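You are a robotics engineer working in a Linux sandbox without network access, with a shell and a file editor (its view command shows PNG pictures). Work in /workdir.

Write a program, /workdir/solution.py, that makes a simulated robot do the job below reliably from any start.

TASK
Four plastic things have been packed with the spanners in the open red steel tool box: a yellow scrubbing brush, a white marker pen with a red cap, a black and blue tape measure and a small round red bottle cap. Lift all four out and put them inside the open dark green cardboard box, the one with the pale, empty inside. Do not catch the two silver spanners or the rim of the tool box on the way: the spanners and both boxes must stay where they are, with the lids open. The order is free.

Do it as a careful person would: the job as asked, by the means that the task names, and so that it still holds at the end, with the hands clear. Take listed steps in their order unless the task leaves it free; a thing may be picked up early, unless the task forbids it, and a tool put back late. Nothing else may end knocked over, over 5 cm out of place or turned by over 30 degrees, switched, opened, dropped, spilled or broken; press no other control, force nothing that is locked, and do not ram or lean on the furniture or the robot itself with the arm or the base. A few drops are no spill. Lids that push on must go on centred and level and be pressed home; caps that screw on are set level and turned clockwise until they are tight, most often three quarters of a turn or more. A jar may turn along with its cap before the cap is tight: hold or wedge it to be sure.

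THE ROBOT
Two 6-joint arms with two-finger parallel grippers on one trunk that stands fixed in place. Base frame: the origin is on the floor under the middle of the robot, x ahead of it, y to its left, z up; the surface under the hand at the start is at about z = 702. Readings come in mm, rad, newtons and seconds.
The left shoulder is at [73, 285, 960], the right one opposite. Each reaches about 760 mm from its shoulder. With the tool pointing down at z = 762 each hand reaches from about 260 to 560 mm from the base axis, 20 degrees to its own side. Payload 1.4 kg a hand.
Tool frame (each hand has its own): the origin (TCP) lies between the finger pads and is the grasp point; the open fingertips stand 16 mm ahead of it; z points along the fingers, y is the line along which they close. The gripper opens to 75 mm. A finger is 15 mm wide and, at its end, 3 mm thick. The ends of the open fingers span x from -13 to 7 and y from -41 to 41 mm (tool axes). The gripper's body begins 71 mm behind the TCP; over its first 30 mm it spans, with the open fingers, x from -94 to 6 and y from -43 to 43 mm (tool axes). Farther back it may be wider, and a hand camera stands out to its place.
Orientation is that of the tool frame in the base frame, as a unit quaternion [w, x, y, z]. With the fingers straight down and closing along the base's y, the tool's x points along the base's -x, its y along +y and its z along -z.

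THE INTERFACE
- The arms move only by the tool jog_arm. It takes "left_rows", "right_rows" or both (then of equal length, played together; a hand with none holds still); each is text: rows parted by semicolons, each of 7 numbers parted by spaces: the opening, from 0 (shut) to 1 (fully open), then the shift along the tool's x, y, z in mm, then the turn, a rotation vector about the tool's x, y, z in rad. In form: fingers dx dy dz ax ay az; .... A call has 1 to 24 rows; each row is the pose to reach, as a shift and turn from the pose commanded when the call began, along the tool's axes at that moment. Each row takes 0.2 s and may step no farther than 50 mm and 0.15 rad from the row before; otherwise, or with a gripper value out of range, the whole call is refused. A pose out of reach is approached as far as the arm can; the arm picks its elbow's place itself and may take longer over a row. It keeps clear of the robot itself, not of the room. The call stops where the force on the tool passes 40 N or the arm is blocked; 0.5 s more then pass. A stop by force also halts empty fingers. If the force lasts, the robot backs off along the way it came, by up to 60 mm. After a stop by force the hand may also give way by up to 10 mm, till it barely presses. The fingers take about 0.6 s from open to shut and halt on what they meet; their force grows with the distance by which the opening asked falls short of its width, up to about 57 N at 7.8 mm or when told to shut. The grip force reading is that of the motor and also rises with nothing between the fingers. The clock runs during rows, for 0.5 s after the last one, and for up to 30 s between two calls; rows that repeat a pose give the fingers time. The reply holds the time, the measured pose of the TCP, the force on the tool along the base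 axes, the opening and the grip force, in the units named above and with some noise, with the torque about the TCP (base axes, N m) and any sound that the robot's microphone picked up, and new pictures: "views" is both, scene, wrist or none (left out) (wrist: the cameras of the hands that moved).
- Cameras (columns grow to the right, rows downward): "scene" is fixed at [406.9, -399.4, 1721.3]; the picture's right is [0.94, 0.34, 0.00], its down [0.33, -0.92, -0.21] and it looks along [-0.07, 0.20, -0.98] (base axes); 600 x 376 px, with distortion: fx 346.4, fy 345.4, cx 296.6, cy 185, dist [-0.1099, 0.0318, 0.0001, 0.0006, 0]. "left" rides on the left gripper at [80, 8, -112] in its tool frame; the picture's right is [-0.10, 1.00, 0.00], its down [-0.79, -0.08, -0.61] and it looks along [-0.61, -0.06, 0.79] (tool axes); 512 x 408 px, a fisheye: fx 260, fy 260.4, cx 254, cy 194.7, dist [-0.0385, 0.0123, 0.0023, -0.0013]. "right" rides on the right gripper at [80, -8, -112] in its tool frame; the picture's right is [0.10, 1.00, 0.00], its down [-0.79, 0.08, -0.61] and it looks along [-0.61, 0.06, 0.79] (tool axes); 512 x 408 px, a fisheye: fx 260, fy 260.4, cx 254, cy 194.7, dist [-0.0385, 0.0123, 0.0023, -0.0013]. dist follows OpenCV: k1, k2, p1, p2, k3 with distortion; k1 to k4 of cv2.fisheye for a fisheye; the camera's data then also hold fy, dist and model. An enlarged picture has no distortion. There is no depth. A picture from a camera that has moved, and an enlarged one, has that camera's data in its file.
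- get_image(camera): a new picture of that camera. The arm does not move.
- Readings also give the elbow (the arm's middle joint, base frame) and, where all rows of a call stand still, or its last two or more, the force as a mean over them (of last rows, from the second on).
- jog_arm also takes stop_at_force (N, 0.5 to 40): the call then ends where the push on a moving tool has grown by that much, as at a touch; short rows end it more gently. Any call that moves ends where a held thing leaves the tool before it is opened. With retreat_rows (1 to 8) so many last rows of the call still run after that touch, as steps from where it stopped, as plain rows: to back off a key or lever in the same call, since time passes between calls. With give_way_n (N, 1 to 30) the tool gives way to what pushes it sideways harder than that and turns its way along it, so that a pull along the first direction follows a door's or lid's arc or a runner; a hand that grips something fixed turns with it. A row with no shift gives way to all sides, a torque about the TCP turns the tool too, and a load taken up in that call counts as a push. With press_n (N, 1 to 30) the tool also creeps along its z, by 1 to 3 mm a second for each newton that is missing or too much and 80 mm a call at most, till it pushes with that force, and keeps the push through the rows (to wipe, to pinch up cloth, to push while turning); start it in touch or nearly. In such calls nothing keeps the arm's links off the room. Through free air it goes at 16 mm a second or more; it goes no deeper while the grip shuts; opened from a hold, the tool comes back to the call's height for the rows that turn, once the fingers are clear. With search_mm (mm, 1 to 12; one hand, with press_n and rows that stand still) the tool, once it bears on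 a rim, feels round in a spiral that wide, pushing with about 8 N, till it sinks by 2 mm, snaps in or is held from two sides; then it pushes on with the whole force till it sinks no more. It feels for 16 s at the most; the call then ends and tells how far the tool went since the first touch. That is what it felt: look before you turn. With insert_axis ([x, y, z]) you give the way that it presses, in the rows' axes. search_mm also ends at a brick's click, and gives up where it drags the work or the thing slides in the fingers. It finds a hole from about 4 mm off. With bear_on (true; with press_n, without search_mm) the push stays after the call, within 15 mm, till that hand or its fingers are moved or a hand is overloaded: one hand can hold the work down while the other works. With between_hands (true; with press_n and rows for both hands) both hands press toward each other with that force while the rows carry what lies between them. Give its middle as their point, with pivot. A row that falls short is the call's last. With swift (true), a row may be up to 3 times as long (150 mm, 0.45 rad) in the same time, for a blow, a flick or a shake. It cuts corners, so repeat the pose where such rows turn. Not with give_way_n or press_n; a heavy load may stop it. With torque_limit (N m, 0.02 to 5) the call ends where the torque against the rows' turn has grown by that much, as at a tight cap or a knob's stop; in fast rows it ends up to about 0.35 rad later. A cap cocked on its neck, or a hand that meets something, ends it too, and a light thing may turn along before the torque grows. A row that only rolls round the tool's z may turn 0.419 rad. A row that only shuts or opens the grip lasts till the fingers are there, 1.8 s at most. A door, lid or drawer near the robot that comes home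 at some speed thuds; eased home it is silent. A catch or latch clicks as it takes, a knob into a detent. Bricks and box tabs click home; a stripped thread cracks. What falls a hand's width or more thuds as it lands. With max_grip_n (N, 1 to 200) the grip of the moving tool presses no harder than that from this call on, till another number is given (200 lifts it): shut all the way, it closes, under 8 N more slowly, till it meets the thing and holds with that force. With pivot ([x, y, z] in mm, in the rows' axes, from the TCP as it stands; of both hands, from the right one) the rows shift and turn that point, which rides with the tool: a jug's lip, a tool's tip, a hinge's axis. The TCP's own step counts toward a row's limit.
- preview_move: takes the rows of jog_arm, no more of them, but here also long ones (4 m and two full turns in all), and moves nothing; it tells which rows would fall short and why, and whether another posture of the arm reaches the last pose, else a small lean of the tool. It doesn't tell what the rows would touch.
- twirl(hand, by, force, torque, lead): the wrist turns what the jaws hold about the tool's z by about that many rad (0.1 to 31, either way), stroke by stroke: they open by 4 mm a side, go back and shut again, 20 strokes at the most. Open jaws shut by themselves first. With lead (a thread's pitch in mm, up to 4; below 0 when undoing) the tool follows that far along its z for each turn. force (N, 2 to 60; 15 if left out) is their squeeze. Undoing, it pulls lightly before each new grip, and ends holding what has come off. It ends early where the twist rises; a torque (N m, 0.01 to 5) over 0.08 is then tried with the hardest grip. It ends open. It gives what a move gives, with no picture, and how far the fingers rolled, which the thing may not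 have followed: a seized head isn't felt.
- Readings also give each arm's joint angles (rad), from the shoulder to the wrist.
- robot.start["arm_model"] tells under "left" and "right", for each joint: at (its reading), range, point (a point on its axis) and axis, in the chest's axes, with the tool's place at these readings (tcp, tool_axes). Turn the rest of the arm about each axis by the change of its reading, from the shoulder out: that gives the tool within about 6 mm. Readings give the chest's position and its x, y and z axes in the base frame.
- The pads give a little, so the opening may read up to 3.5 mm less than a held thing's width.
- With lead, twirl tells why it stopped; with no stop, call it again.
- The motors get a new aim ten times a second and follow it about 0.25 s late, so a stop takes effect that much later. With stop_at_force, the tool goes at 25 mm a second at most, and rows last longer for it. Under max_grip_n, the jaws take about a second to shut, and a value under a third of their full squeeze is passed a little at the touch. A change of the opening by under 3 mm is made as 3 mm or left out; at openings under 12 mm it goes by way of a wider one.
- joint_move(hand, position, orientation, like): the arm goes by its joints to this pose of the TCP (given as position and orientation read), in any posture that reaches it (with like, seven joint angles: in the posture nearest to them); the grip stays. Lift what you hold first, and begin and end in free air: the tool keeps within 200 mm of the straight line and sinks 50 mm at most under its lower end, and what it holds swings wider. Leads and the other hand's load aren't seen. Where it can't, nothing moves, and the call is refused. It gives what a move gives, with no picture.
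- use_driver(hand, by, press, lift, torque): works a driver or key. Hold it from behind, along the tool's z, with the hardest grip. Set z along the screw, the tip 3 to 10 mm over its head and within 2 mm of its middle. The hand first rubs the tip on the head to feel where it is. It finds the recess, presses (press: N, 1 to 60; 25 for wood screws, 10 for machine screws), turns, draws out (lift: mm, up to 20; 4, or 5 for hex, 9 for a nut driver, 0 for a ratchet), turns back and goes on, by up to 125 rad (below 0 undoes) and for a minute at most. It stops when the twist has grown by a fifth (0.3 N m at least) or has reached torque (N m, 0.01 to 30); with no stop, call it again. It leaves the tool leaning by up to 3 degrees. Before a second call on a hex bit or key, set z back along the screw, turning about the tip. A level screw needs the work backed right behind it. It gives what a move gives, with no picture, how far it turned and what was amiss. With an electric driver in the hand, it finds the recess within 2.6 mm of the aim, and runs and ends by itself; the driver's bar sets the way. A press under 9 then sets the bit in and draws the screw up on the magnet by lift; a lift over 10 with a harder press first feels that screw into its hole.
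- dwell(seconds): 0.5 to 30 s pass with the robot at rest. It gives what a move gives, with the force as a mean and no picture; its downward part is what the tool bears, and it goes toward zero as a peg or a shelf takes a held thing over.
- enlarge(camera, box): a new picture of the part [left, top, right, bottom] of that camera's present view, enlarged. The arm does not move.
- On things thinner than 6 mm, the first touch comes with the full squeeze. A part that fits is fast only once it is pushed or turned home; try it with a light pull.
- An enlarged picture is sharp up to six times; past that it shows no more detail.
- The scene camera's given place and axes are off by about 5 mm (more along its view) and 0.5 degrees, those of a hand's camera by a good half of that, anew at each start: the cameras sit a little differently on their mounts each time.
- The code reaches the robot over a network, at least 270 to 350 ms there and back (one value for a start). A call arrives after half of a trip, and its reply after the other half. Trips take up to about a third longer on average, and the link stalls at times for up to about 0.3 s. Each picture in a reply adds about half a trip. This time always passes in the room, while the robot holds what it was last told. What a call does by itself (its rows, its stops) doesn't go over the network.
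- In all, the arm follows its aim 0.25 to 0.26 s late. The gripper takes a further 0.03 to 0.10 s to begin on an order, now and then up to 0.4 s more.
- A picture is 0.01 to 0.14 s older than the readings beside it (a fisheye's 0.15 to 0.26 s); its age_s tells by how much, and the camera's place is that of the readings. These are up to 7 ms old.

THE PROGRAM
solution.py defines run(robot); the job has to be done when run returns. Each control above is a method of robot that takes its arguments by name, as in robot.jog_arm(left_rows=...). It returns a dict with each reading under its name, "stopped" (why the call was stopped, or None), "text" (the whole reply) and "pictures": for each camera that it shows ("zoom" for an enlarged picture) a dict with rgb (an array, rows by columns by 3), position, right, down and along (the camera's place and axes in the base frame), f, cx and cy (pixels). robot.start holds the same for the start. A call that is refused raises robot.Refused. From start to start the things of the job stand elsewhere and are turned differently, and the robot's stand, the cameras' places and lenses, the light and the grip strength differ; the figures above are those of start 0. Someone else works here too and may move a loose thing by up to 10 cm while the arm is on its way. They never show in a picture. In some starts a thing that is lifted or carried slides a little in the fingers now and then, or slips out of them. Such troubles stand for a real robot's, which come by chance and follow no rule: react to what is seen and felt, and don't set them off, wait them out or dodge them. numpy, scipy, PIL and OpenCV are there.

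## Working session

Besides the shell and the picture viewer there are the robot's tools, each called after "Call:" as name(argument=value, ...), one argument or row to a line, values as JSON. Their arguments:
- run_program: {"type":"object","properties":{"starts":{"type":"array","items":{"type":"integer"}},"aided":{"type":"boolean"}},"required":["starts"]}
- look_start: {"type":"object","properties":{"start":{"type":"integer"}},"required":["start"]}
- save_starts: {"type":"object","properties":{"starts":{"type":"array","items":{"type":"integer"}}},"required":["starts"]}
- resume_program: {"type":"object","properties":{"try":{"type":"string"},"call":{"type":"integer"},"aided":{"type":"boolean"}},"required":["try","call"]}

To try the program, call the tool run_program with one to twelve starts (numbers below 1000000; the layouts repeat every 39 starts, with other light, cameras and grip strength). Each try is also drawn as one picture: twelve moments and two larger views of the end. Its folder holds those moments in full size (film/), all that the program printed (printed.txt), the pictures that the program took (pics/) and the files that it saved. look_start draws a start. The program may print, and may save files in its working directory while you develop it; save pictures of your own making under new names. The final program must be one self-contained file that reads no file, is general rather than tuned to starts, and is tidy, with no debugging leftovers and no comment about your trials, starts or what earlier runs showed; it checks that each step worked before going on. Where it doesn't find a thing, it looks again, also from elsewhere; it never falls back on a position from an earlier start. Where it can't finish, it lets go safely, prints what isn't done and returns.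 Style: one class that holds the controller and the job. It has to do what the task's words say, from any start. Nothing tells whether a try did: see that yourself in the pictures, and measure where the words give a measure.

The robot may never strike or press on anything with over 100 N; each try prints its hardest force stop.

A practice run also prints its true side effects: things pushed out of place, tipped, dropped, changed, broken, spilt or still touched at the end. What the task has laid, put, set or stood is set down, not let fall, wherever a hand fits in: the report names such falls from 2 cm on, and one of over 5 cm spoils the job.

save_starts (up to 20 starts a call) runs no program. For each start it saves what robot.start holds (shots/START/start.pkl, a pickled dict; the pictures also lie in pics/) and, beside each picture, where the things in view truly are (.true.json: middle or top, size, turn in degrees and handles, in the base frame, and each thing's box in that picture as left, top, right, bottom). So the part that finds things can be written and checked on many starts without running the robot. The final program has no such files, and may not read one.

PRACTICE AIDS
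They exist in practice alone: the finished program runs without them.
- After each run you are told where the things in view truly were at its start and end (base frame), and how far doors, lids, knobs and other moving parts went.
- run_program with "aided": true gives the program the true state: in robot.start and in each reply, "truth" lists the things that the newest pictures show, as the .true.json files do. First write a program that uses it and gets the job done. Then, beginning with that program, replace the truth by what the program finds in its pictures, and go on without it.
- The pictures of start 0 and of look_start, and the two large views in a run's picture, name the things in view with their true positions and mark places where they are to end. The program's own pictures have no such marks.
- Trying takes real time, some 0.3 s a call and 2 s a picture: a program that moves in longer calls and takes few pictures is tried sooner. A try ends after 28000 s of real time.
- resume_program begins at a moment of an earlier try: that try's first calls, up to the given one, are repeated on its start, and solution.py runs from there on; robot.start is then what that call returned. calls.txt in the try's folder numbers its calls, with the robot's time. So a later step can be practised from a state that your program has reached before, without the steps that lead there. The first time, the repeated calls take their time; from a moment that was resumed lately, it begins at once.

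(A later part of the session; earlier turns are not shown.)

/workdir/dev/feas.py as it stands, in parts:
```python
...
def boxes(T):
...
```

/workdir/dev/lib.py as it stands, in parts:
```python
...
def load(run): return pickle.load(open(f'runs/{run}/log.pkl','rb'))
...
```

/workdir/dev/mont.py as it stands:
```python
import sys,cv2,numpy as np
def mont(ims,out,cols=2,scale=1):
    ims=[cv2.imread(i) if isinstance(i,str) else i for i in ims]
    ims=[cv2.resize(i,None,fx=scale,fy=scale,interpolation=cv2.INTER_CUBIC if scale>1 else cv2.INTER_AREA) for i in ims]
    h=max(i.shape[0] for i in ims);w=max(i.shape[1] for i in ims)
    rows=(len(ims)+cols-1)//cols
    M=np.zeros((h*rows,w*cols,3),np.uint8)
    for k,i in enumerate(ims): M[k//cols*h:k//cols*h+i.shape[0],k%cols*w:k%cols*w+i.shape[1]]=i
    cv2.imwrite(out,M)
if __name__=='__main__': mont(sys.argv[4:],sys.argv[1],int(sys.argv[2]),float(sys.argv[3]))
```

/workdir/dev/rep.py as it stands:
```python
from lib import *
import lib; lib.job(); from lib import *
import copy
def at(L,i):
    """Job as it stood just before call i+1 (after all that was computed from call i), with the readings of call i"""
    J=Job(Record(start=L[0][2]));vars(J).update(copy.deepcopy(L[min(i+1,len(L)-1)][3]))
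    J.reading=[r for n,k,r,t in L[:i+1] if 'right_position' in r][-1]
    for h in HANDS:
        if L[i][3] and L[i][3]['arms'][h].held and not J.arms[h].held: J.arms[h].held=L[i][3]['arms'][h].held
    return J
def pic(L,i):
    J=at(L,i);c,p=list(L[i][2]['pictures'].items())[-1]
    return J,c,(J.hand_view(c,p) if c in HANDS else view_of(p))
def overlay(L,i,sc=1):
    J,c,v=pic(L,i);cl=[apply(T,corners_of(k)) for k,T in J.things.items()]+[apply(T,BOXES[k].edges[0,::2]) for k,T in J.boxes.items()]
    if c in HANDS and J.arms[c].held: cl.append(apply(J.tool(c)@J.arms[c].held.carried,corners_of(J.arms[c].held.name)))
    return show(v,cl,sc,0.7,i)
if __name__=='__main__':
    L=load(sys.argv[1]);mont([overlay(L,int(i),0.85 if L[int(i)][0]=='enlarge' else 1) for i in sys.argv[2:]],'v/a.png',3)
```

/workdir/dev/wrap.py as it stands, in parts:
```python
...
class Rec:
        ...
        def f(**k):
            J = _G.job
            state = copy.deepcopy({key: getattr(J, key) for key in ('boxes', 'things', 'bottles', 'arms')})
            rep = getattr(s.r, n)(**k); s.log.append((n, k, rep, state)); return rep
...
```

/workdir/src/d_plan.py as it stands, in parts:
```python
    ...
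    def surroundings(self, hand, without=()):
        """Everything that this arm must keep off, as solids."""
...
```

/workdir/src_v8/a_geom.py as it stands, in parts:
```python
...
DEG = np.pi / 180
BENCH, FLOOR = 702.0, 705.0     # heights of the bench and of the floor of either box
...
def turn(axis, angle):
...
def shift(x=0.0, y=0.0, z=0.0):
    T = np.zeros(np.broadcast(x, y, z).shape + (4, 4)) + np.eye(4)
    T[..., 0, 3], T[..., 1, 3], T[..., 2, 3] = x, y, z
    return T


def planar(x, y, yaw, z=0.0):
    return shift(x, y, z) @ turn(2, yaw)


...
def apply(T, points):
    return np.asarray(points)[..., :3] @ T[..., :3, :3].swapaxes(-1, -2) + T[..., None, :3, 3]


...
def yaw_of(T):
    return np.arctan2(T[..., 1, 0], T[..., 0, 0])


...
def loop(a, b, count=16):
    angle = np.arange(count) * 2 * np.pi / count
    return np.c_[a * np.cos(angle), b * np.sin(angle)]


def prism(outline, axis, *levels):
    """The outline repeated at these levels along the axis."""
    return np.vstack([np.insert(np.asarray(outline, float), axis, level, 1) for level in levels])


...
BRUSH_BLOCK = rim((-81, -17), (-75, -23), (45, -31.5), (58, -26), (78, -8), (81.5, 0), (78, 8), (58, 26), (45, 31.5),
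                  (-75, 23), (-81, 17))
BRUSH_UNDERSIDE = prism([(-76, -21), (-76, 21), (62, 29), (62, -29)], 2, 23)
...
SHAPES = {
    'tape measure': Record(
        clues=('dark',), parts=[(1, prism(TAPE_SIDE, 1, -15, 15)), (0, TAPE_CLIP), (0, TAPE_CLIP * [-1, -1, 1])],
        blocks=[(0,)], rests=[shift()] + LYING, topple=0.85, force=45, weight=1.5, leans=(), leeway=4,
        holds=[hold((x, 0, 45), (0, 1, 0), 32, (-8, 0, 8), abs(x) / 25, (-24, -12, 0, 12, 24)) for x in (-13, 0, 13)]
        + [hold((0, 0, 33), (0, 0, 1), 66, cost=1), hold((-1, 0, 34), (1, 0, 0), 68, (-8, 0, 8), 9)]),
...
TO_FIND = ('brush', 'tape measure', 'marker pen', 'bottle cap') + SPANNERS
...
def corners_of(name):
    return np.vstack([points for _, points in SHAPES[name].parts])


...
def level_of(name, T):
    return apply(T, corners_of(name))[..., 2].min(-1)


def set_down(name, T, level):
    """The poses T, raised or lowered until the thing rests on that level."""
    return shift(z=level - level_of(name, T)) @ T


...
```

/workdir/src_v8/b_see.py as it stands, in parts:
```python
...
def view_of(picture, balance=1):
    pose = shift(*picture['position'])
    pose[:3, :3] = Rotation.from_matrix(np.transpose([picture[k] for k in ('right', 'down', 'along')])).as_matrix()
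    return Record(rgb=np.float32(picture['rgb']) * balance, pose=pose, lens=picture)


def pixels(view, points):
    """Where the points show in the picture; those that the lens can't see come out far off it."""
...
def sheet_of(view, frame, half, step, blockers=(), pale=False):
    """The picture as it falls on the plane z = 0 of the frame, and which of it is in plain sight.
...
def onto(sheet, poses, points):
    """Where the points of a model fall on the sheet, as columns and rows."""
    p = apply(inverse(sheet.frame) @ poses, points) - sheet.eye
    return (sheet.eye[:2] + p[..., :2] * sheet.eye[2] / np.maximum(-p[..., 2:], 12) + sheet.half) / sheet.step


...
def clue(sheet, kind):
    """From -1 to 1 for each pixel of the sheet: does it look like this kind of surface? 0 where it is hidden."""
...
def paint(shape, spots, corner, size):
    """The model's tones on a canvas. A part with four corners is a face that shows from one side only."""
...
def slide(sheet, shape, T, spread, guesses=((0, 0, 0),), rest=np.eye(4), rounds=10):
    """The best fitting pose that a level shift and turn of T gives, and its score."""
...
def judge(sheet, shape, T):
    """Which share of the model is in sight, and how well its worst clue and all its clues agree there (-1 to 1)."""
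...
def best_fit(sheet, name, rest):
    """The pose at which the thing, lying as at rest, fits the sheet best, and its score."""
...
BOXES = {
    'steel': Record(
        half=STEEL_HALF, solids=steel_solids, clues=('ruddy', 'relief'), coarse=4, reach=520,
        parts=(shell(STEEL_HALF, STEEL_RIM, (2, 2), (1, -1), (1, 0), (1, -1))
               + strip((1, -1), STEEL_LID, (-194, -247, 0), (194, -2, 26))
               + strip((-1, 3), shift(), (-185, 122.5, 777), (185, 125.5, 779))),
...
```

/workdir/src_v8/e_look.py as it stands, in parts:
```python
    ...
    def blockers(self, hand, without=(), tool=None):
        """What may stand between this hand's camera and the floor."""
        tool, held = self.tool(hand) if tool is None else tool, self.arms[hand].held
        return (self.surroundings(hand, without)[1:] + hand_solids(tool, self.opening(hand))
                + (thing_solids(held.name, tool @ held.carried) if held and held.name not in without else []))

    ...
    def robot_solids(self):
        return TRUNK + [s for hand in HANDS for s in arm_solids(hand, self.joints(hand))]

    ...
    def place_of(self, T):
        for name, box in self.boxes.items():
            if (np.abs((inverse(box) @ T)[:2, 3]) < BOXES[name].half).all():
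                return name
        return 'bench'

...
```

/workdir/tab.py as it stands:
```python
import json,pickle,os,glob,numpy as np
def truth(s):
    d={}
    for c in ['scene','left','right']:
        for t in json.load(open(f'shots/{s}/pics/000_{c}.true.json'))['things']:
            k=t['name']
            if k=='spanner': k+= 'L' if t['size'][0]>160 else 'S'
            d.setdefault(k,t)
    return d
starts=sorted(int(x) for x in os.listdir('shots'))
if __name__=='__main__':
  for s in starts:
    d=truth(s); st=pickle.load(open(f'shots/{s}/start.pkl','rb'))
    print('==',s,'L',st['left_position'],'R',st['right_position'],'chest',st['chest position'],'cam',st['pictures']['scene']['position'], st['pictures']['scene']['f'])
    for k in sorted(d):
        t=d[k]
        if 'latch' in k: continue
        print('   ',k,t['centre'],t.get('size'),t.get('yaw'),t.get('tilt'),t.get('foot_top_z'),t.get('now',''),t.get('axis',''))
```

View /workdir/v/a.png

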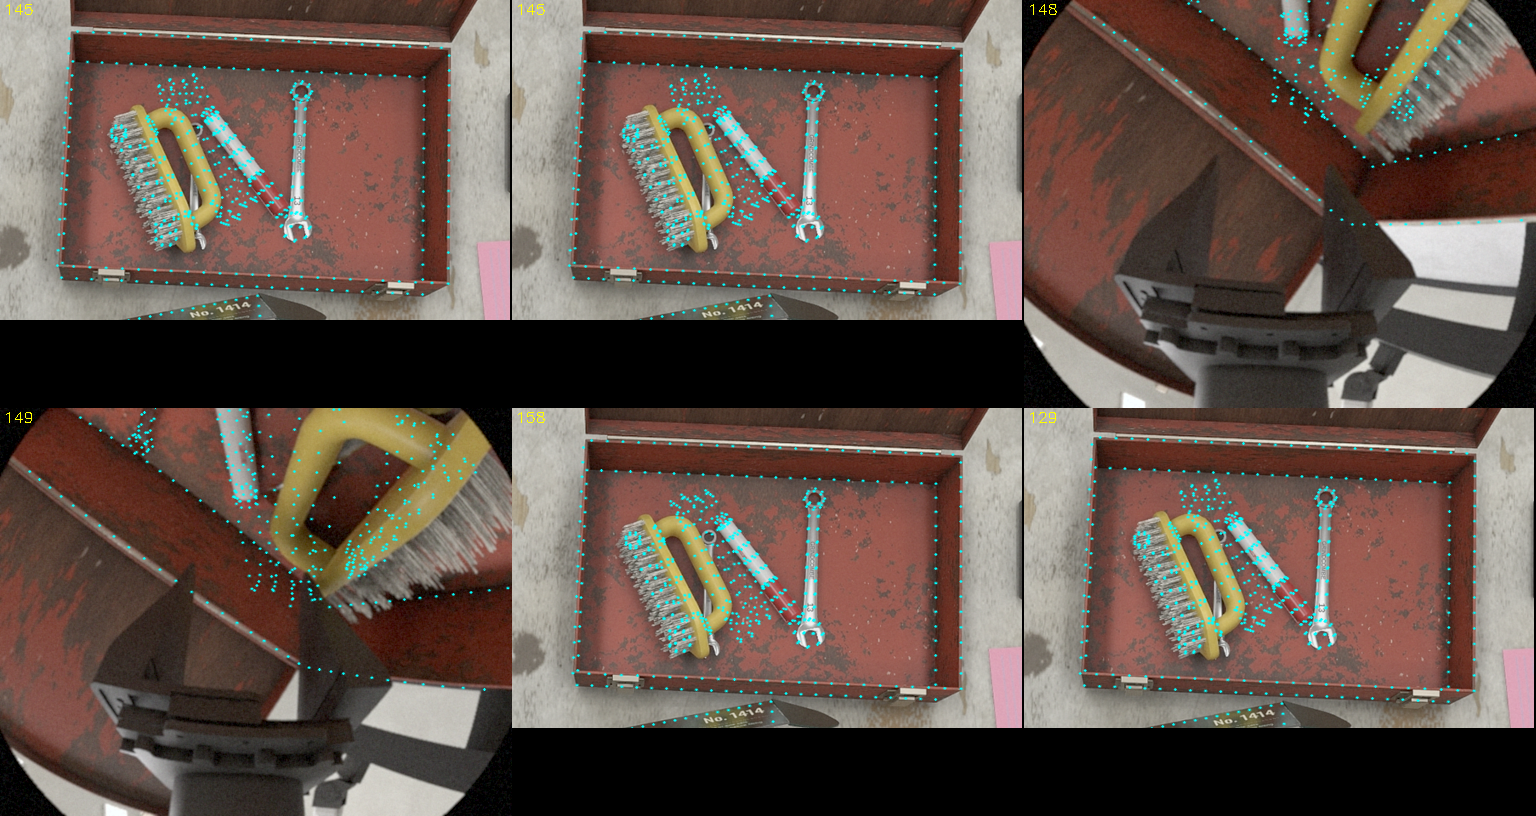

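```bash
cd /workdir && sed -n 1,275p src/b_see.py
```

```text
# ------------------------------------------------------------------------------------------------- pictures

DAYLIGHT = np.array([0.03, 0, -0.06])       # the tint of bench and floor for which the clues are laid out


def balance_of(picture):
    """Gains that take a camera's colour cast off, told from the greyish surfaces that fill most of its picture."""
    rgb = np.float32(picture['rgb'][::3, ::3]).reshape(-1, 3)
    rgb = rgb[(rgb.min(1) > 30) & (rgb.max(1) < 250)]
    tints, usual = np.log(rgb / rgb[:, 1:2]), np.zeros(3)
    for reach in (0.45, 0.15):
        usual = np.median(np.vstack([usual, tints[np.abs(tints - usual).max(1) < reach]]), axis=0)
    return np.float32(np.exp(DAYLIGHT - usual))


def view_of(picture, balance=1):
    pose = shift(*picture['position'])
    pose[:3, :3] = Rotation.from_matrix(np.transpose([picture[k] for k in ('right', 'down', 'along')])).as_matrix()
    return Record(rgb=np.float32(picture['rgb']) * balance, pose=pose, lens=picture)


def pixels(view, points):
    """Where the points show in the picture; those that the lens can't see come out far off it."""
    x, y, z = np.moveaxis((points - view.pose[:3, 3]) @ view.pose[:3, :3], -1, 0)
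    lens, k = view.lens, view.lens.get('dist')
    radius = np.hypot(x, y) + 1e-9
    angle = np.arctan2(radius, z)
    if lens.get('model') == 'fisheye':
        scale = angle * np.polyval([*k[::-1], 1], angle ** 2) / radius
        u, v = x * scale, y * scale
    else:
        u, v = x / np.maximum(z, 1), y / np.maximum(z, 1)
        if k is not None:
            r2 = u * u + v * v
            scale = np.polyval([k[4], k[1], k[0], 1], r2) + 2 * k[2] * v + 2 * k[3] * u
            u, v = u * scale + k[3] * r2, v * scale + k[2] * r2
    uv = np.stack([lens['cx'] + lens['f'] * u, lens['cy'] + lens.get('fy', lens['f']) * v], -1)
    return np.where(angle[..., None] < 1.03, uv, -99).astype(np.float32)


def framed(view, uv, margin=2):
    return ((uv > margin) & (uv < np.array(view.lens['rgb'].shape[1::-1]) - 1 - margin)).all(-1)


def lookup(image, uv):
    return cv2.remap(image, np.asarray(uv, np.float32), None, cv2.INTER_LINEAR)


def blur(image, sigma):
    return cv2.GaussianBlur(image, (0, 0), sigma)


def hidden(eye, points, solids, margin=0.0):
    """Which of the points lie behind or in a solid, seen from the eye."""
    rays = (points - eye).reshape(-1, 3).T.astype(np.float32)
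    result = np.zeros(rays.shape[1], bool)
    for s in solids:
        start, half = apply(s.frame, [eye]).T.astype(np.float32), np.float32(s.half + s.pad + margin)[:, None]
        if (np.abs(start) < half).all():
            continue
        rate = 1 / (s.frame[:3, :3].astype(np.float32) @ rays + 1e-6)
        a, b = (-half - start) * rate, (half - start) * rate
        result |= np.maximum(np.minimum(a, b).max(0), 0) < np.minimum(np.maximum(a, b).min(0), 1)
    return result.reshape(points.shape[:-1])


def in_sight(view, points, solids):
    return framed(view, pixels(view, points)) & ~hidden(view.pose[:3, 3], points, solids)


def climb(score, guesses, spread, rounds=12, count=96):
    """Random search from the guesses with shrinking steps: the best parameters and their score."""
    guesses = np.atleast_2d(np.array(guesses, float))
    values = score(guesses)
    for i in range(rounds):
        best = np.argsort(-values)[:max(12 - i, 3)]
        trials = guesses[np.resize(best, count)] + RANDOM.normal(size=(count, len(spread))) * spread * 0.75 ** i
        guesses, values = np.vstack([guesses[best], trials]), np.r_[values[best], score(trials)]
    return guesses[values.argmax()], values.max()


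def sheet_of(view, frame, half, step, blockers=(), pale=False):
    """The picture as it falls on the plane z = 0 of the frame, and which of it is in plain sight.
    pale: the ground there is bench or cardboard rather than red paint."""
    x, y = np.meshgrid(np.arange(-half[0], half[0], step), np.arange(-half[1], half[1], step))
    points = apply(frame, np.stack([x, y, 0 * x], -1))
    eye, uv = view.pose[:3, 3], pixels(view, points)
    shrink = step * view.lens['f'] / np.linalg.norm(eye - frame[:3, 3])
    seen = framed(view, uv) & (lookup(view.rgb, uv).max(-1) > 3)
    covered = np.float32(hidden(eye, points[::2, ::2], blockers, 1.5))
    seen &= cv2.resize(covered, x.shape[::-1]) < 0.3
    return Record(rgb=lookup(blur(view.rgb, max(0.4 * shrink, 0.5)), uv), seen=np.float32(seen), points=points,
                  frame=frame, half=np.array(half), step=step, eye=apply(inverse(frame), [eye])[0], clues={},
                  pale=pale, light=np.log(np.percentile(view.rgb[::4, ::4, 0], 90) + 4))


def onto(sheet, poses, points):
    """Where the points of a model fall on the sheet, as columns and rows."""
    p = apply(inverse(sheet.frame) @ poses, points) - sheet.eye
    return (sheet.eye[:2] + p[..., :2] * sheet.eye[2] / np.maximum(-p[..., 2:], 12) + sheet.half) / sheet.step


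# ----------------------------------------------------------------------- clues: what each pixel looks like

def local_mean(sheet, image, reach):
    return blur(image * sheet.seen, reach / sheet.step) / (blur(sheet.seen, reach / sheet.step) + 1e-4)


def clue(sheet, kind):
    """From -1 to 1 for each pixel of the sheet: does it look like this kind of surface? 0 where it is hidden."""
    def usual(image, percent):
        return np.percentile(image[sheet.seen >= sheet.seen.max()][::7], percent)

    if kind not in sheet.clues:
        r, g, b = np.moveaxis(np.log(sheet.rgb + 4), -1, 0)
        if kind == 'ruddy' or kind == 'red' and sheet.pale:
            value = (r - g - 0.27) * 6
        elif kind == 'relief':
            value = (g - local_mean(sheet, g, 2.5 * sheet.step + 2)) * 8
        elif kind == 'crease':
            value = (blur(g, 0.6) - blur(g, 1.6)) * 25
        elif kind == 'plain':
            grain = np.abs(g - local_mean(sheet, g, 1.2 * sheet.step))
            value = np.minimum(1 - local_mean(sheet, np.minimum(grain / (usual(grain, 50) + 1e-4), 3), 4),
                               np.minimum((0.3 - np.abs(r - b)) * 8, (g - usual(g, 50) + 0.8) * 3))
        elif kind == 'yellow':
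            value = (g - b - 0.6 * (r - g) - 0.3) * 6
        elif kind == 'white':
            value = np.minimum(np.minimum(0.36 - r + g, 0.4 - g + b) * 6, (g - usual(r, 50) + 0.4) * 5)
            if sheet.pale:
                warmth = blur(r - b, 1)
                value = np.minimum(value, 15 * (usual(warmth, 40) - warmth) + 3 * (g - local_mean(sheet, g, 15)) - 0.6)
        elif kind == 'dark':
            gloom = usual(r, 70) - r
            if sheet.pale:      # shadows there are warmer than black plastic
                gloom = sheet.light - r - 0.52 - 4 * np.clip(r - b - usual(r - b, 40), -0.07, 0.1)
            grey = 0.38 - r + g + 0.8 * (b - g) + 0.45 * np.clip(gloom - 0.7, 0, 1)
            value = np.maximum(np.minimum(grey * 6, (gloom - 0.35) * 5), (b - r - 0.15) * 5)
        else:       # red plastic is a cooler and brighter red than the paint of the tool box
            tint, pink = 0.6 * (r - g) + b - g, 0.12 * (r - g) + b - g
            glow = np.clip(r - local_mean(sheet, r, 30), -0.3, 0.6)
            value = 18 * (tint - max(usual(tint, 80), 0.2)) - 1.7 + 2.2 * glow + 9 * np.maximum(glow - 0.25, 0)
            highlight = np.minimum(30 * (pink - usual(pink, 75) - 0.045), 10 * glow - 1)
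            value = np.minimum(np.maximum(value, highlight), (r - g - 0.27) * 6)
        sheet.clues[kind] = np.float32(np.clip(value, -1, 1)) * sheet.seen
    return sheet.clues[kind]


# -------------------------------------------------------------------------------- fitting models to a sheet

def paint(shape, spots, corner, size):
    """The model's tones on a canvas. A part with four corners is a face that shows from one side only."""
    canvas = np.zeros((size[1], size[0], len(shape.clues)), np.float32)
    spots, first = np.int32((spots - corner) * 16), 0
    for tone, points in shape.parts:
        spot, first = spots[first:first + len(points)], first + len(points)
        if len(spot) > 4 or cv2.contourArea(spot, True) > 0:
            cv2.fillConvexPoly(canvas, cv2.convexHull(spot), tone, shift=4)
    return canvas


def scorer(sheet, shape):
    """A function that tells for each pose how well the model's tones agree with the clues (in square mm)."""
    clues = np.dstack([clue(sheet, kind) for kind in shape.clues])
    corners, size = np.vstack([points for _, points in shape.parts]), np.array(sheet.seen.shape[::-1])

    def score(poses):
        spots = onto(sheet, poses, corners)
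        low, high = np.clip(spots.min(1), 0, size - 1).astype(int), np.clip(spots.max(1) + 2, 1, size).astype(int)
        return sheet.step ** 2 * np.array([np.vdot(paint(shape, s, a, b - a), clues[a[1]:b[1], a[0]:b[0]])
                                           for s, a, b in zip(spots, low, high)])
    return score


def search(sheet, shape, rest, yaw_step, cell, reach):
    """Poses (x, y, yaw in the sheet's frame) worth trying for the model, which stands at rest in that frame."""
    clues = np.dstack([clue(sheet, kind) for kind in shape.clues])
    corners = np.vstack([points for _, points in shape.parts])
    n, pad = int(cell / sheet.step / 2), int(reach / sheet.step)
    padded = np.pad(clues, ((pad, pad + 2 * n), (pad, pad + 2 * n), (0, 0)))
    found = []
    for row, column in product(*[range(n, size + n - 1, 2 * n) for size in sheet.seen.shape]):
        window = padded[row - n:row + n + 2 * pad, column - n:column + n + 2 * pad]
        if (window > 0).sum() < 10:
            continue
        middle = np.array([column, row])
        for yaw in np.arange(0, 360, yaw_step) * DEG:
            T = sheet.frame @ planar(*(middle * sheet.step - sheet.half), yaw) @ rest
            spots = onto(sheet, T, corners)
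            low = np.clip(spots.min(0) - middle, -pad, pad - 2).astype(int) + pad
            high = np.clip(spots.max(0) - middle + 2, 1 - pad, pad).astype(int) + pad
            canvas = paint(shape, spots, middle - pad + low, high - low)
            part = window[low[1]:high[1] + 2 * n, low[0]:high[0] + 2 * n]
            _, value, _, at = cv2.minMaxLoc(cv2.matchTemplate(part, canvas, cv2.TM_CCORR))
            found.append((value, *((middle - n + at) * sheet.step - sheet.half), yaw))
    return np.array(sorted(found, reverse=True)[:600]).reshape(-1, 4)[:, 1:]


def slide(sheet, shape, T, spread, guesses=((0, 0, 0),), rest=np.eye(4), rounds=10):
    """The best fitting pose that a level shift and turn of T gives, and its score."""
    score = scorer(sheet, shape)
    size = np.abs(np.vstack([points for _, points in shape.parts])[:, :2]).max()
    level = planar(*T[:2, 3], yaw_of(sheet.frame), T[2, 3])

    def poses(p):
        return level @ planar(*p.T) @ inverse(level) @ T @ rest

    best, value = climb(lambda p: score(poses(p)), guesses, spread * np.array([1, 1, 1.3 / size]), rounds, 48)
    return poses(best), value


def face(T, tone, back, x, y):
    """A flat face that looks along the z of T, and its other side."""
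    corners = apply(T, [(x[0], y[0], 0), (x[1], y[0], 0), (x[1], y[1], 0), (x[0], y[1], 0)])
    return [(tone, corners)] + ([(back, corners[::-1])] if back else [])


def block(T, low, high):
    return apply(T, grid(*zip(low, high)).T)


def judge(sheet, shape, T):
    """Which share of the model is in sight, and how well its worst clue and all its clues agree there (-1 to 1)."""
    spots = onto(sheet, T, np.vstack([points for _, points in shape.parts]))
    low = np.clip(spots.min(0), -1000, 1000)
    whole = np.abs(paint(shape, spots, low, np.clip(spots.max(0) - low + 2, 1, 1000).astype(int))).sum((0, 1))
    canvas = paint(shape, spots, 0, sheet.seen.shape[::-1])
    shown = (np.abs(canvas) * sheet.seen[..., None]).sum((0, 1))
    agreed = np.array([np.vdot(canvas[..., i], clue(sheet, kind)) for i, kind in enumerate(shape.clues)])
    return shown.sum() / (whole.sum() + 1), (agreed / (shown + 1)).min(), agreed.sum() / (shown.sum() + 1)


def coarser(sheet, factor, kinds):
    def shrink(a):
        return cv2.resize(a, None, fx=1 / factor, fy=1 / factor, interpolation=cv2.INTER_AREA)
    return Record(**{**vars(sheet), 'step': sheet.step * factor, 'seen': shrink(sheet.seen),
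                     'half': sheet.half - sheet.step * (factor - 1) / 2,
                     'clues': {kind: shrink(clue(sheet, kind)) for kind in kinds}})


def best_fit(sheet, name, rest):
    """The pose at which the thing, lying as at rest, fits the sheet best, and its score."""
    shape, upright = SHAPES[name], name in ROUND and rest[2, 2] > 0.9
    rough = coarser(sheet, max(int(3.5 / sheet.step), 1), shape.clues)
    rest = shift(z=-sheet.frame[2, 3]) @ rest
    guesses = search(rough, shape, rest, 360 if upright else 15, max(sheet.eye[2] / 4, 70), 150)[:40]
    return slide(sheet, shape, slide(sheet, shape, sheet.frame, 3, guesses, rest)[0], 2) if len(guesses) else (None, 0)


def hunt(sheet, name, level, odds):
    """Where the thing lies on that level; None if it doesn't show. odds: how likely it is to have toppled."""
    shape, found = SHAPES[name], [(0, 0, None)]
    length, *others = np.ptp(corners_of(name), axis=0)
    around = shift(*np.array([[0.5, -0.5, 0, 0], [0, 0, 0.6, -0.6]]) * [[length], [max(others)]])
    for i, rest in enumerate(shape.rests):
        T, value = best_fit(sheet, name, set_down(name, rest, level))
        if value > 0:
            shown, worst, agreed = judge(sheet, shape, T)
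            plan = planar(*T[:2, 3], yaw_of(T))
            beside = scorer(sheet, shape)(plan @ around @ inverse(plan) @ T)
            if worst > 0.3 and shown * agreed > 0.33 and beside.max() < 0.7 * value:
                found.append((value * (odds * shape.topple if i else 1), i, T))
    return max(found)[2]


def recheck(view, name, T, blockers, pale):
    """The thing's pose T as the view bears it out or puts it right, and how well they agree (1 if it is hidden)."""
    shape, corners = SHAPES[name], apply(T, corners_of(name))
    middle = (corners.min(0) + corners.max(0)) / 2
    sheet = sheet_of(view, shift(*middle), np.ptp(corners[:, :2], axis=0) / 2 + 60, 1.0, blockers, pale)
    shown, _, before = judge(sheet, shape, T)
    if shown < 0.45 or sheet.eye[2] < 30:
        return T, 1.0
```

```bash
cd /workdir && grep -lE "found brush .* -0\.[0-9]+$" runs/*/debug.txt | while read f; do echo $f $(grep -E "found brush .* -0\.[0-9]+$" $f | awk '{print $1}' | tr -d '[' | tr '\n' ' '); done; cat dev/lib.py
```

```text
runs/012_start64/debug.txt 118 127
runs/015_start64/debug.txt 16 28 41 57
runs/016_start64/debug.txt 94
runs/022_start3931/debug.txt 218 221 224
runs/023_start3920/debug.txt 94 97 100 103 106 109 112 115 118 121 124 127
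runs/023_start3925/debug.txt 129 145 158 169 182 195 208 225 250 264 277 291 304
import sys,time,pickle,glob,os; sys.path.insert(0,'dev'); sys.path.insert(0,'.')
from tab import truth,starts
from mont import mont
for f in ['a_geom','b_see']:
    if os.path.exists(f'src/{f}.py'): exec(compile(open(f'src/{f}.py').read(),f'src/{f}.py','exec'))
np.set_printoptions(precision=1,suppress=True,linewidth=170)
NM={'tape measure':'tape measure','marker pen':'marker pen','bottle cap':'lid','brush':'scrubbing brush','long spanner':'spannerL','short spanner':'spannerS'}
P=lambda t:planar(t['centre'][0],t['centre'][1],t['yaw']*DEG)
def start(s): return pickle.load(open(f'shots/{s}/start.pkl','rb'))
def load(run): return pickle.load(open(f'runs/{run}/log.pkl','rb'))
def xyy(T): return np.r_[T[:2,3],yaw_of(T)]
def diff(A,B): return np.r_[A[:2,3]-B[:2,3],((yaw_of(A)-yaw_of(B))/DEG+180)%360-180]
def show(view,clouds,sc=1.5,gam=0.75,label=''):
    im=cv2.resize(view.rgb[:,:,::-1],None,fx=sc,fy=sc,interpolation=cv2.INTER_CUBIC); im=(255*(np.clip(im,0,255)/255.)**gam).astype(np.uint8)
    for c in clouds:
        for u in (pixels(view,c)+0.5)*sc-0.5: cv2.circle(im,np.int32(np.clip(u,-999,9999)*16),12,(255,255,0),-1,cv2.LINE_AA,4)
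    cv2.putText(im,str(label),(3,14),0,0.5,(0,255,255),1)
    return im
S6=[0,1,2,8,18,22,26,28,29,33,34,37]
def pics(run):
    d={}
    for n,k,r,t in load(run):
        if r.get('pictures') and n!='start':
            for c,p in r['pictures'].items(): d[t if t!='park' else 'park'+c]=(p,r)
    return d
DEBUG=lambda *a:None
def job():
    src=''.join(open(f).read() for f in sorted(glob.glob('src/[c-z]_*.py')))
    exec(compile(src,'job','exec'),globals())
```

```bash
cd /workdir && cat > dev/t_lying.py <<'EOF'
"""lying brush: clue maps and the fits of each rest"""
from rep import *
cases=[('012_start64',118),('016_start64',94),('022_start3931',218),('023_start3920',94),('023_start3925',129),('023_start3925',158),('023_start3925',208),('023_start3925',250),('023_start3925',304)]
if __name__=='__main__':
    out=[];keep=[]
    for run,i in cases:
        L=load(run);J=at(L,i);place=J.place_of(J.things['brush']) if 'brush' in J.things else 'steel'
        j=max(k for k in range(i+1) if L[k][0]=='enlarge' and np.abs(pixels(view_of(L[k][2]['pictures']['zoom']),J.boxes[place][:3,3]+[0,0,740])-[300,188]).max()<130)
        v=view_of(L[j][2]['pictures']['zoom'],J.balance['scene']);frame=J.boxes[place]@shift(z=FLOOR+42)
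        keep.append((run,i,v,frame,BOXES[place].half,J.robot_solids()+J.surroundings(None,TO_FIND)[1:],place))
    pickle.dump(keep,open('/tmp/lying.pkl','wb'))
EOF
./py dev/t_lying.py; cat > dev/t_lying2.py <<'EOF'
from rep import *
out=[]
for run,i,v,frame,half,bl,place in pickle.load(open('/tmp/lying.pkl','rb')):
    sheet=sheet_of(v,frame,half,1.0,bl,place!='steel');shape=SHAPES['brush']
    fits=[best_fit(sheet,'brush',set_down('brush',r,FLOOR)) for r in shape.rests]
    print(run,i,place,[(round(s),np.round(judge(sheet,shape,T)[1:],2).tolist(),np.round([*T[:2,3],yaw_of(T)/DEG]).tolist()) for T,s in fits])
    T=max(fits,key=lambda f:f[1])[0];c=onto(sheet,T,corners_of('brush'));m=c.mean(0).astype(int)
    can=paint(shape,c,0,sheet.seen.shape[::-1])
    ims=[(255*(np.clip(sheet.rgb[...,::-1],0,255)/255)**.75).astype(np.uint8)]
    cl=np.dstack([can[...,0]*.5+(can[...,-1]*.4 if len(shape.clues)>1 else 0),clue(sheet,'yellow')*.5+.5,(clue(sheet,shape.clues[-1])*.5+.5)])
    ims.append(np.uint8(np.clip(cl,0,1)*255))
    crop=lambda im:np.pad(im,((100,100),(100,100),(0,0)))[m[1]:m[1]+200,m[0]:m[0]+200]
    out.append(cv2.resize(np.hstack([crop(x) for x in ims]),None,fx=1.25,fy=1.25))
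mont(out,'v/a.png',3)
EOF
./py dev/t_lying2.py
```

```text
012_start64 118 steel [(2660, [0.3100000023841858, 0.3100000023841858], [514.0, 85.0, -64.0]), (3255, [0.5799999833106995, 0.5799999833106995], [461.0, 69.0, 121.0]), (3556, [0.6299999952316284, 0.6299999952316284], [468.0, 59.0, -63.0])]
016_start64 94 card [(2261, [0.27000001072883606, 0.27000001072883606], [524.0, -273.0, -170.0]), (2744, [0.5099999904632568, 0.5099999904632568], [511.0, -226.0, 17.0]), (2893, [0.5299999713897705, 0.5299999713897705], [541.0, -327.0, 15.0])]
022_start3931 218 steel [(2524, [0.30000001192092896, 0.30000001192092896], [658.0, -51.0, 90.0]), (3018, [0.550000011920929, 0.550000011920929], [605.0, -41.0, 92.0]), (3366, [0.6200000047683716, 0.6200000047683716], [604.0, -52.0, -88.0])]
023_start3920 94 steel [(2843, [0.33000001311302185, 0.33000001311302185], [715.0, 161.0, -92.0]), (2959, [0.5299999713897705, 0.5299999713897705], [770.0, 164.0, -90.0]), (3190, [0.5799999833106995, 0.5799999833106995], [662.0, 162.0, -88.0])]
023_start3925 129 steel [(2257, [0.25999999046325684, 0.25999999046325684], [539.0, 67.0, -68.0]), (2951, [0.5299999713897705, 0.5299999713897705], [586.0, 90.0, -67.0]), (2970, [0.5299999713897705, 0.5299999713897705], [579.0, 105.0, 117.0])]
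023_start3925 158 steel [(2280, [0.25999999046325684, 0.25999999046325684], [534.0, 67.0, -66.0]), (2904, [0.5099999904632568, 0.5099999904632568], [582.0, 92.0, -63.0]), (2904, [0.5199999809265137, 0.5199999809265137], [574.0, 106.0, 119.0])]
023_start3925 208 steel [(2383, [0.2800000011920929, 0.2800000011920929], [514.0, 61.0, -66.0]), (2870, [0.5099999904632568, 0.5099999904632568], [560.0, 88.0, -62.0]), (3035, [0.550000011920929, 0.550000011920929], [467.0, 37.0, -63.0])]
023_start3925 250 steel [(2006, [0.23000000417232513, 0.23000000417232513], [544.0, 66.0, 110.0]), (2940, [0.5199999809265137, 0.5199999809265137], [591.0, 83.0, -67.0]), (2977, [0.5299999713897705, 0.5299999713897705], [586.0, 96.0, 113.0])]
023_start3925 304 steel [(2302, [0.27000001072883606, 0.27000001072883606], [538.0, 42.0, -74.0]), (2959, [0.5299999713897705, 0.5299999713897705], [583.0, 69.0, -71.0]), (2999, [0.5400000214576721, 0.5400000214576721], [576.0, 85.0, 113.0])]
```

View /workdir/v/a.png

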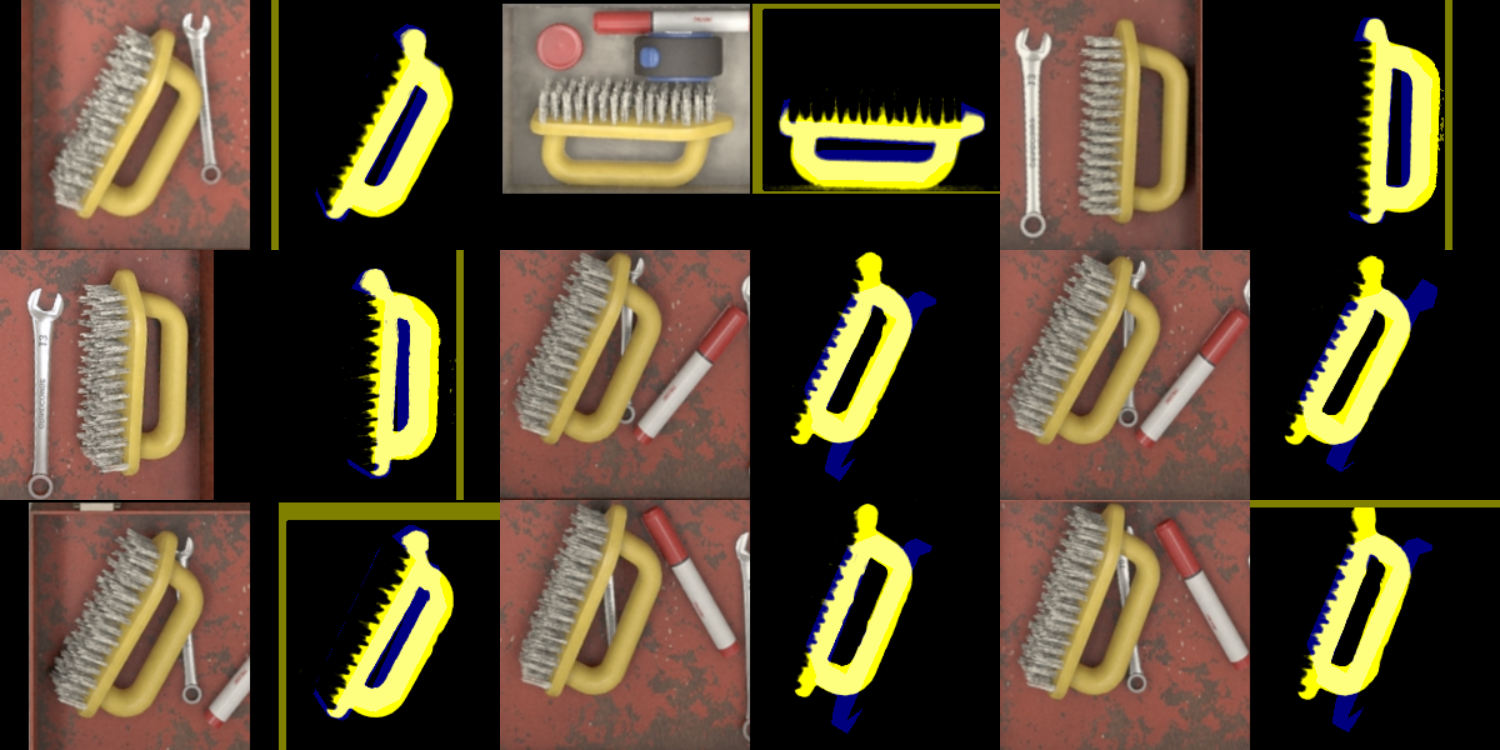

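```bash
cd /workdir && grep -h "map steel" runs/023_start3920/debug.txt | tail -1; grep -h "map steel" runs/023_start3925/debug.txt | tail -1; cat > dev/t_lying3.py <<'EOF'
from rep import *
out=[]
C=pickle.load(open('/tmp/lying.pkl','rb'))
shape=SHAPES['brush']
for k,(mid,yaw,box) in {3:((703,161,731),-89,(570,170)),8:((523,42,732),-70,(609,70))}.items():
    run,i,v,frame,half,bl,place=C[k]
    off=frame[:2,3]-box
    for tilt in (-100,-112):
        T=planar(mid[0]+off[0],mid[1]+off[1],yaw*DEG,mid[2])@turn(0,tilt*DEG)@shift(z=-42)
        if (T@[0,0,74,1])[0]<T[0,3]: T=planar(mid[0]+off[0],mid[1]+off[1],yaw*DEG,mid[2])@turn(0,-tilt*DEG)@shift(z=-42)
        print(T[:3,3],level_of('brush',T))
        sheet=sheet_of(v,shift(mid[0],mid[1],747),(80,100),0.4)
        im=(255*(np.clip(sheet.rgb[...,::-1],0,255)/255)**.75).astype(np.uint8)
        for tone,pts in shape.parts[:5]:
            cv2.polylines(im,[cv2.convexHull(np.int32(onto(sheet,T,pts)))],True,(255,255,0),1)
        out.append(im)
mont(out,'v/a.png',4)
EOF
./py dev/t_lying3.py
```

```text
[127 455s] map steel False [571.  171.2] -0.04 0.99
[304 1508s] map steel False [608.7  77. ] 0.05 0.99
[662.7 161.4 738.3] 700.8467966684501
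[665.1 161.5 746.7] 703.6667415482258
[483.7  34.6 739.3] 701.8467966684501
[486.   35.4 747.7] 704.6667415482258
```

View /workdir/v/a.png

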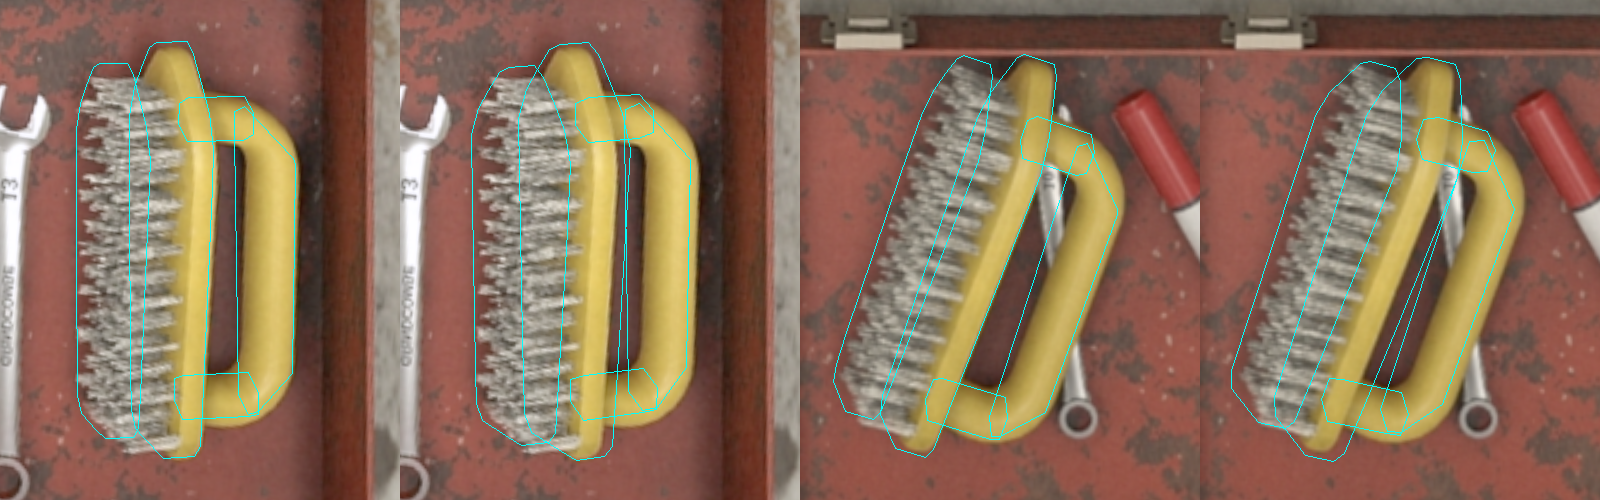

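```bash
cd /workdir && cat > dev/t_lying4.py <<'EOF'
from rep import *
from multiprocessing import Pool
C=pickle.load(open('/tmp/lying.pkl','rb'))
def model(top,tilt,under):
    bar=lambda *x:prism(loop(13,9.5,8)+[0,74],0,*x)
    parts=[(0, prism(BRUSH_BLOCK * 0.9, 2, 0, 12)), (1, prism(BRUSH_BLOCK, 2, 24, top)),
       (1,bar(*np.linspace(-52,33,5))),
       (1,np.vstack([prism(loop(9,12,6)-[63,0],2,top+1,68),bar(-52)])),
       (1,np.vstack([prism(loop(9,12,6)+[50,0],2,top+1,64),bar(35)])),(0,under)]
    SHAPES['brush'].parts=parts;SHAPES['brush'].rests=[shift(),turn(0,tilt*DEG),turn(0,-tilt*DEG)]
def one(a):
    top,tilt=a
    if top: model(top,tilt,BRUSH_UNDERSIDE)
    shape=SHAPES['brush'];row=[]
    for run,i,v,frame,half,bl,place in C:
        sheet=sheet_of(v,frame,half,1.0,bl,place!='steel')
        T0=max([best_fit(sheet,'brush',set_down('brush',r,FLOOR)) for r in shape.rests[1:]],key=lambda f:f[1])[0]
        mid=apply(T0,[[0,0,55]])[0];res={}
        for r in (1,2):
            for f in (0,1):
                T=set_down('brush',planar(0,0,yaw_of(T0)+f*np.pi)@shape.rests[r],FLOOR);T=shift(*(mid-apply(T,[[0,0,55]])[0])[:2])@T
                T,s=slide(sheet,shape,slide(sheet,shape,T,8)[0],2)
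                good=T[1,2]>0 if place=='card' else T[0,2]>0
                res.setdefault(bool(good),[]).append(s)
        row.append(f'{max(res[True]):.0f}/{min(res[True]):.0f}/{max(res[False]):.0f}')
    return a,row
with Pool(2,maxtasksperchild=1) as p:
    for r in p.imap(one,[(0,0),(37,112),(33,112),(33,106),(35,106),(33,100)]): print(*r,flush=True)
EOF
./py dev/t_lying4.py
```

```text
(0, 0) ['3557/3251/3110', '2910/2622/2738', '3366/3019/2573', '3192/2868/2959', '2428/2148/2979', '2617/2323/2910', '3045/2773/2861', '1760/1625/2978', '2556/2245/2999']
(37, 112) ['3932/3621/3334', '3306/2992/3093', '3699/3371/2940', '3496/3217/2913', '2740/2497/3059', '2933/2646/2901', '3375/3096/2847', '2088/1921/3270', '2887/2609/3134']
(33, 112) ['4215/3811/3119', '3618/3271/2913', '4041/3636/2994', '3819/3374/2706', '3071/2731/2841', '3262/2889/2680', '3686/3326/2631', '2423/2173/3022', '3187/2842/2905']
(33, 106) ['4777/4383/2974', '4434/4082/2949', '4565/4190/3161', '4656/4249/2289', '4192/3772/2467', '4362/3921/2237', '4582/4148/2179', '3532/3260/2911', '4274/3885/2663']
(35, 106) ['4923/4526/3094', '4406/4046/3062', '4703/4277/3276', '4730/4287/2398', '4026/3694/2575', '4254/3858/2348', '4640/4189/2280', '3368/3113/3024', '4123/3808/2773']
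(33, 100) ['4683/4402/2600', '4505/4196/2888', '4656/4320/3158', '4672/4351/1986', '4673/4300/2139', '4618/4260/1915', '4509/4186/1782', '4532/4187/2734', '4619/4290/2255']
```

```bash
cd /workdir && cat > dev/t_lying5.py <<'EOF'
from rep import *
from multiprocessing import Pool
C=pickle.load(open('/tmp/lying.pkl','rb'))
U=[]
for run in ['023_start3900','023_start3905','023_start3920','023_start3925','023_start3934','023_start3911','022_start3933','022_start3938']:
    L=load(run);i=[k for k in range(8) if L[k][0]=='enlarge'][-1];J=at(L,i);T=J.things['brush']
    U.append((view_of(L[i][2]['pictures']['zoom'],J.balance['scene']),T,J.robot_solids()+J.surroundings(None,('brush',))[1:]))
    k=[k for k in range(len(L)) if L[k][3] and 'brush' in L[k][3]['things'] and L[k][0]=='jog_arm' and L[k][2].get('pictures') and k+1<len(L) and 'brush' in L[k+1][3]['things']]
    for i in k[-2:]:
        J,c,v=pic(L,i)
        U.append((v,J.things['brush'],J.blockers(c,('brush',))))
def model(top,tilt,under):
    bar=lambda *x:prism(loop(13,9.5,8)+[0,74],0,*x)
    parts=[(0, prism(BRUSH_BLOCK * 0.9, 2, 0, 12)), (1, prism(BRUSH_BLOCK, 2, 24, top)),
       (1,bar(*np.linspace(-52,33,5))),
       (1,np.vstack([prism(loop(9,12,6)-[63,0],2,top+1,68),bar(-52)])),
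       (1,np.vstack([prism(loop(9,12,6)+[50,0],2,top+1,64),bar(35)])),(0,under)]
    SHAPES['brush'].parts=parts;SHAPES['brush'].rests=[shift()]+[turn(0,s*tilt*DEG)@turn(2,s*4*DEG) for s in (1,-1)]
def one(a):
    top,tilt=a
    if top: model(top,tilt,BRUSH_UNDERSIDE)
    shape=SHAPES['brush'];row=[];up=[]
    for run,i,v,frame,half,bl,place in C:
        sheet=sheet_of(v,frame,half,1.0,bl,place!='steel')
        T,s=max([best_fit(sheet,'brush',set_down('brush',r,FLOOR)) for r in shape.rests[1:]],key=lambda f:f[1])
        row.append(round(s)*(1 if (T[1,2]>0 if place=='card' else T[0,2]>0) else -1))
        if run=='023_start3920': m=apply(T,[[0,0,42]])[0]
    for v,T,bl in U:
        sheet=sheet_of(v,shift(*T[:2,3],747),(130,130),1.0,bl);S,s=slide(sheet,shape,T,3);up.append((s,*(S-T)[:2,3]))
    up=np.array(up)
    return a,row,round(np.mean(row)),m,'up',up[::3].mean(0),up[1::3].mean(0),up[2::3].mean(0)
with Pool(2,maxtasksperchild=1) as p:
    for r in p.imap(one,[(0,0),(33,100),(35,100),(33,103),(35,103),(34,97)]): print(*r,flush=True)
EOF
./py dev/t_lying5.py
```

```text
(0, 0) [3554, 2902, 3359, 3192, -2976, -2916, 3035, -2979, -2991] 464 [700.9 163.6 732.3] up [7816.1    0.    -0.1] [6339.6    1.1   -0.9] [7509.     1.1   -0.9]
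(33, 100) [4620, 4487, 4615, 4609, 4583, 4530, 4468, 4436, 4512] 4540 [705.8 163.  731.3] up [7843.1    0.4    0.2] [6386.7    1.3   -0.3] [7528.     1.1   -1. ]
(35, 100) [4850, 4683, 4833, 4830, 4758, 4733, 4680, 4308, 4705] 4709 [705.5 163.1 731.6] up [7837.5    0.2    0.2] [6392.7    1.2   -0. ] [7537.     1.1   -0.6]
(33, 103) [4689, 4481, 4579, 4631, 4485, 4516, 4516, 3965, 4467] 4481 [706.1 162.6 730.5] up [7843.1    0.4    0.2] [6386.7    1.3   -0.3] [7528.     1.1   -1. ]
(35, 103) [4908, 4606, 4760, 4806, 4444, 4595, 4729, 3791, 4485] 4569 [705.4 163.4 731. ] up [7837.5    0.2    0.2] [6392.7    1.2   -0. ] [7537.     1.1   -0.6]
(34, 97) [4629, 4534, 4664, 4608, 4645, 4552, 4398, 4724, 4588] 4594 [705.5 162.4 732.1] up [7841.1    0.3    0.2] [6392.2    1.3   -0.5] [7535.7    1.1   -1. ]
```

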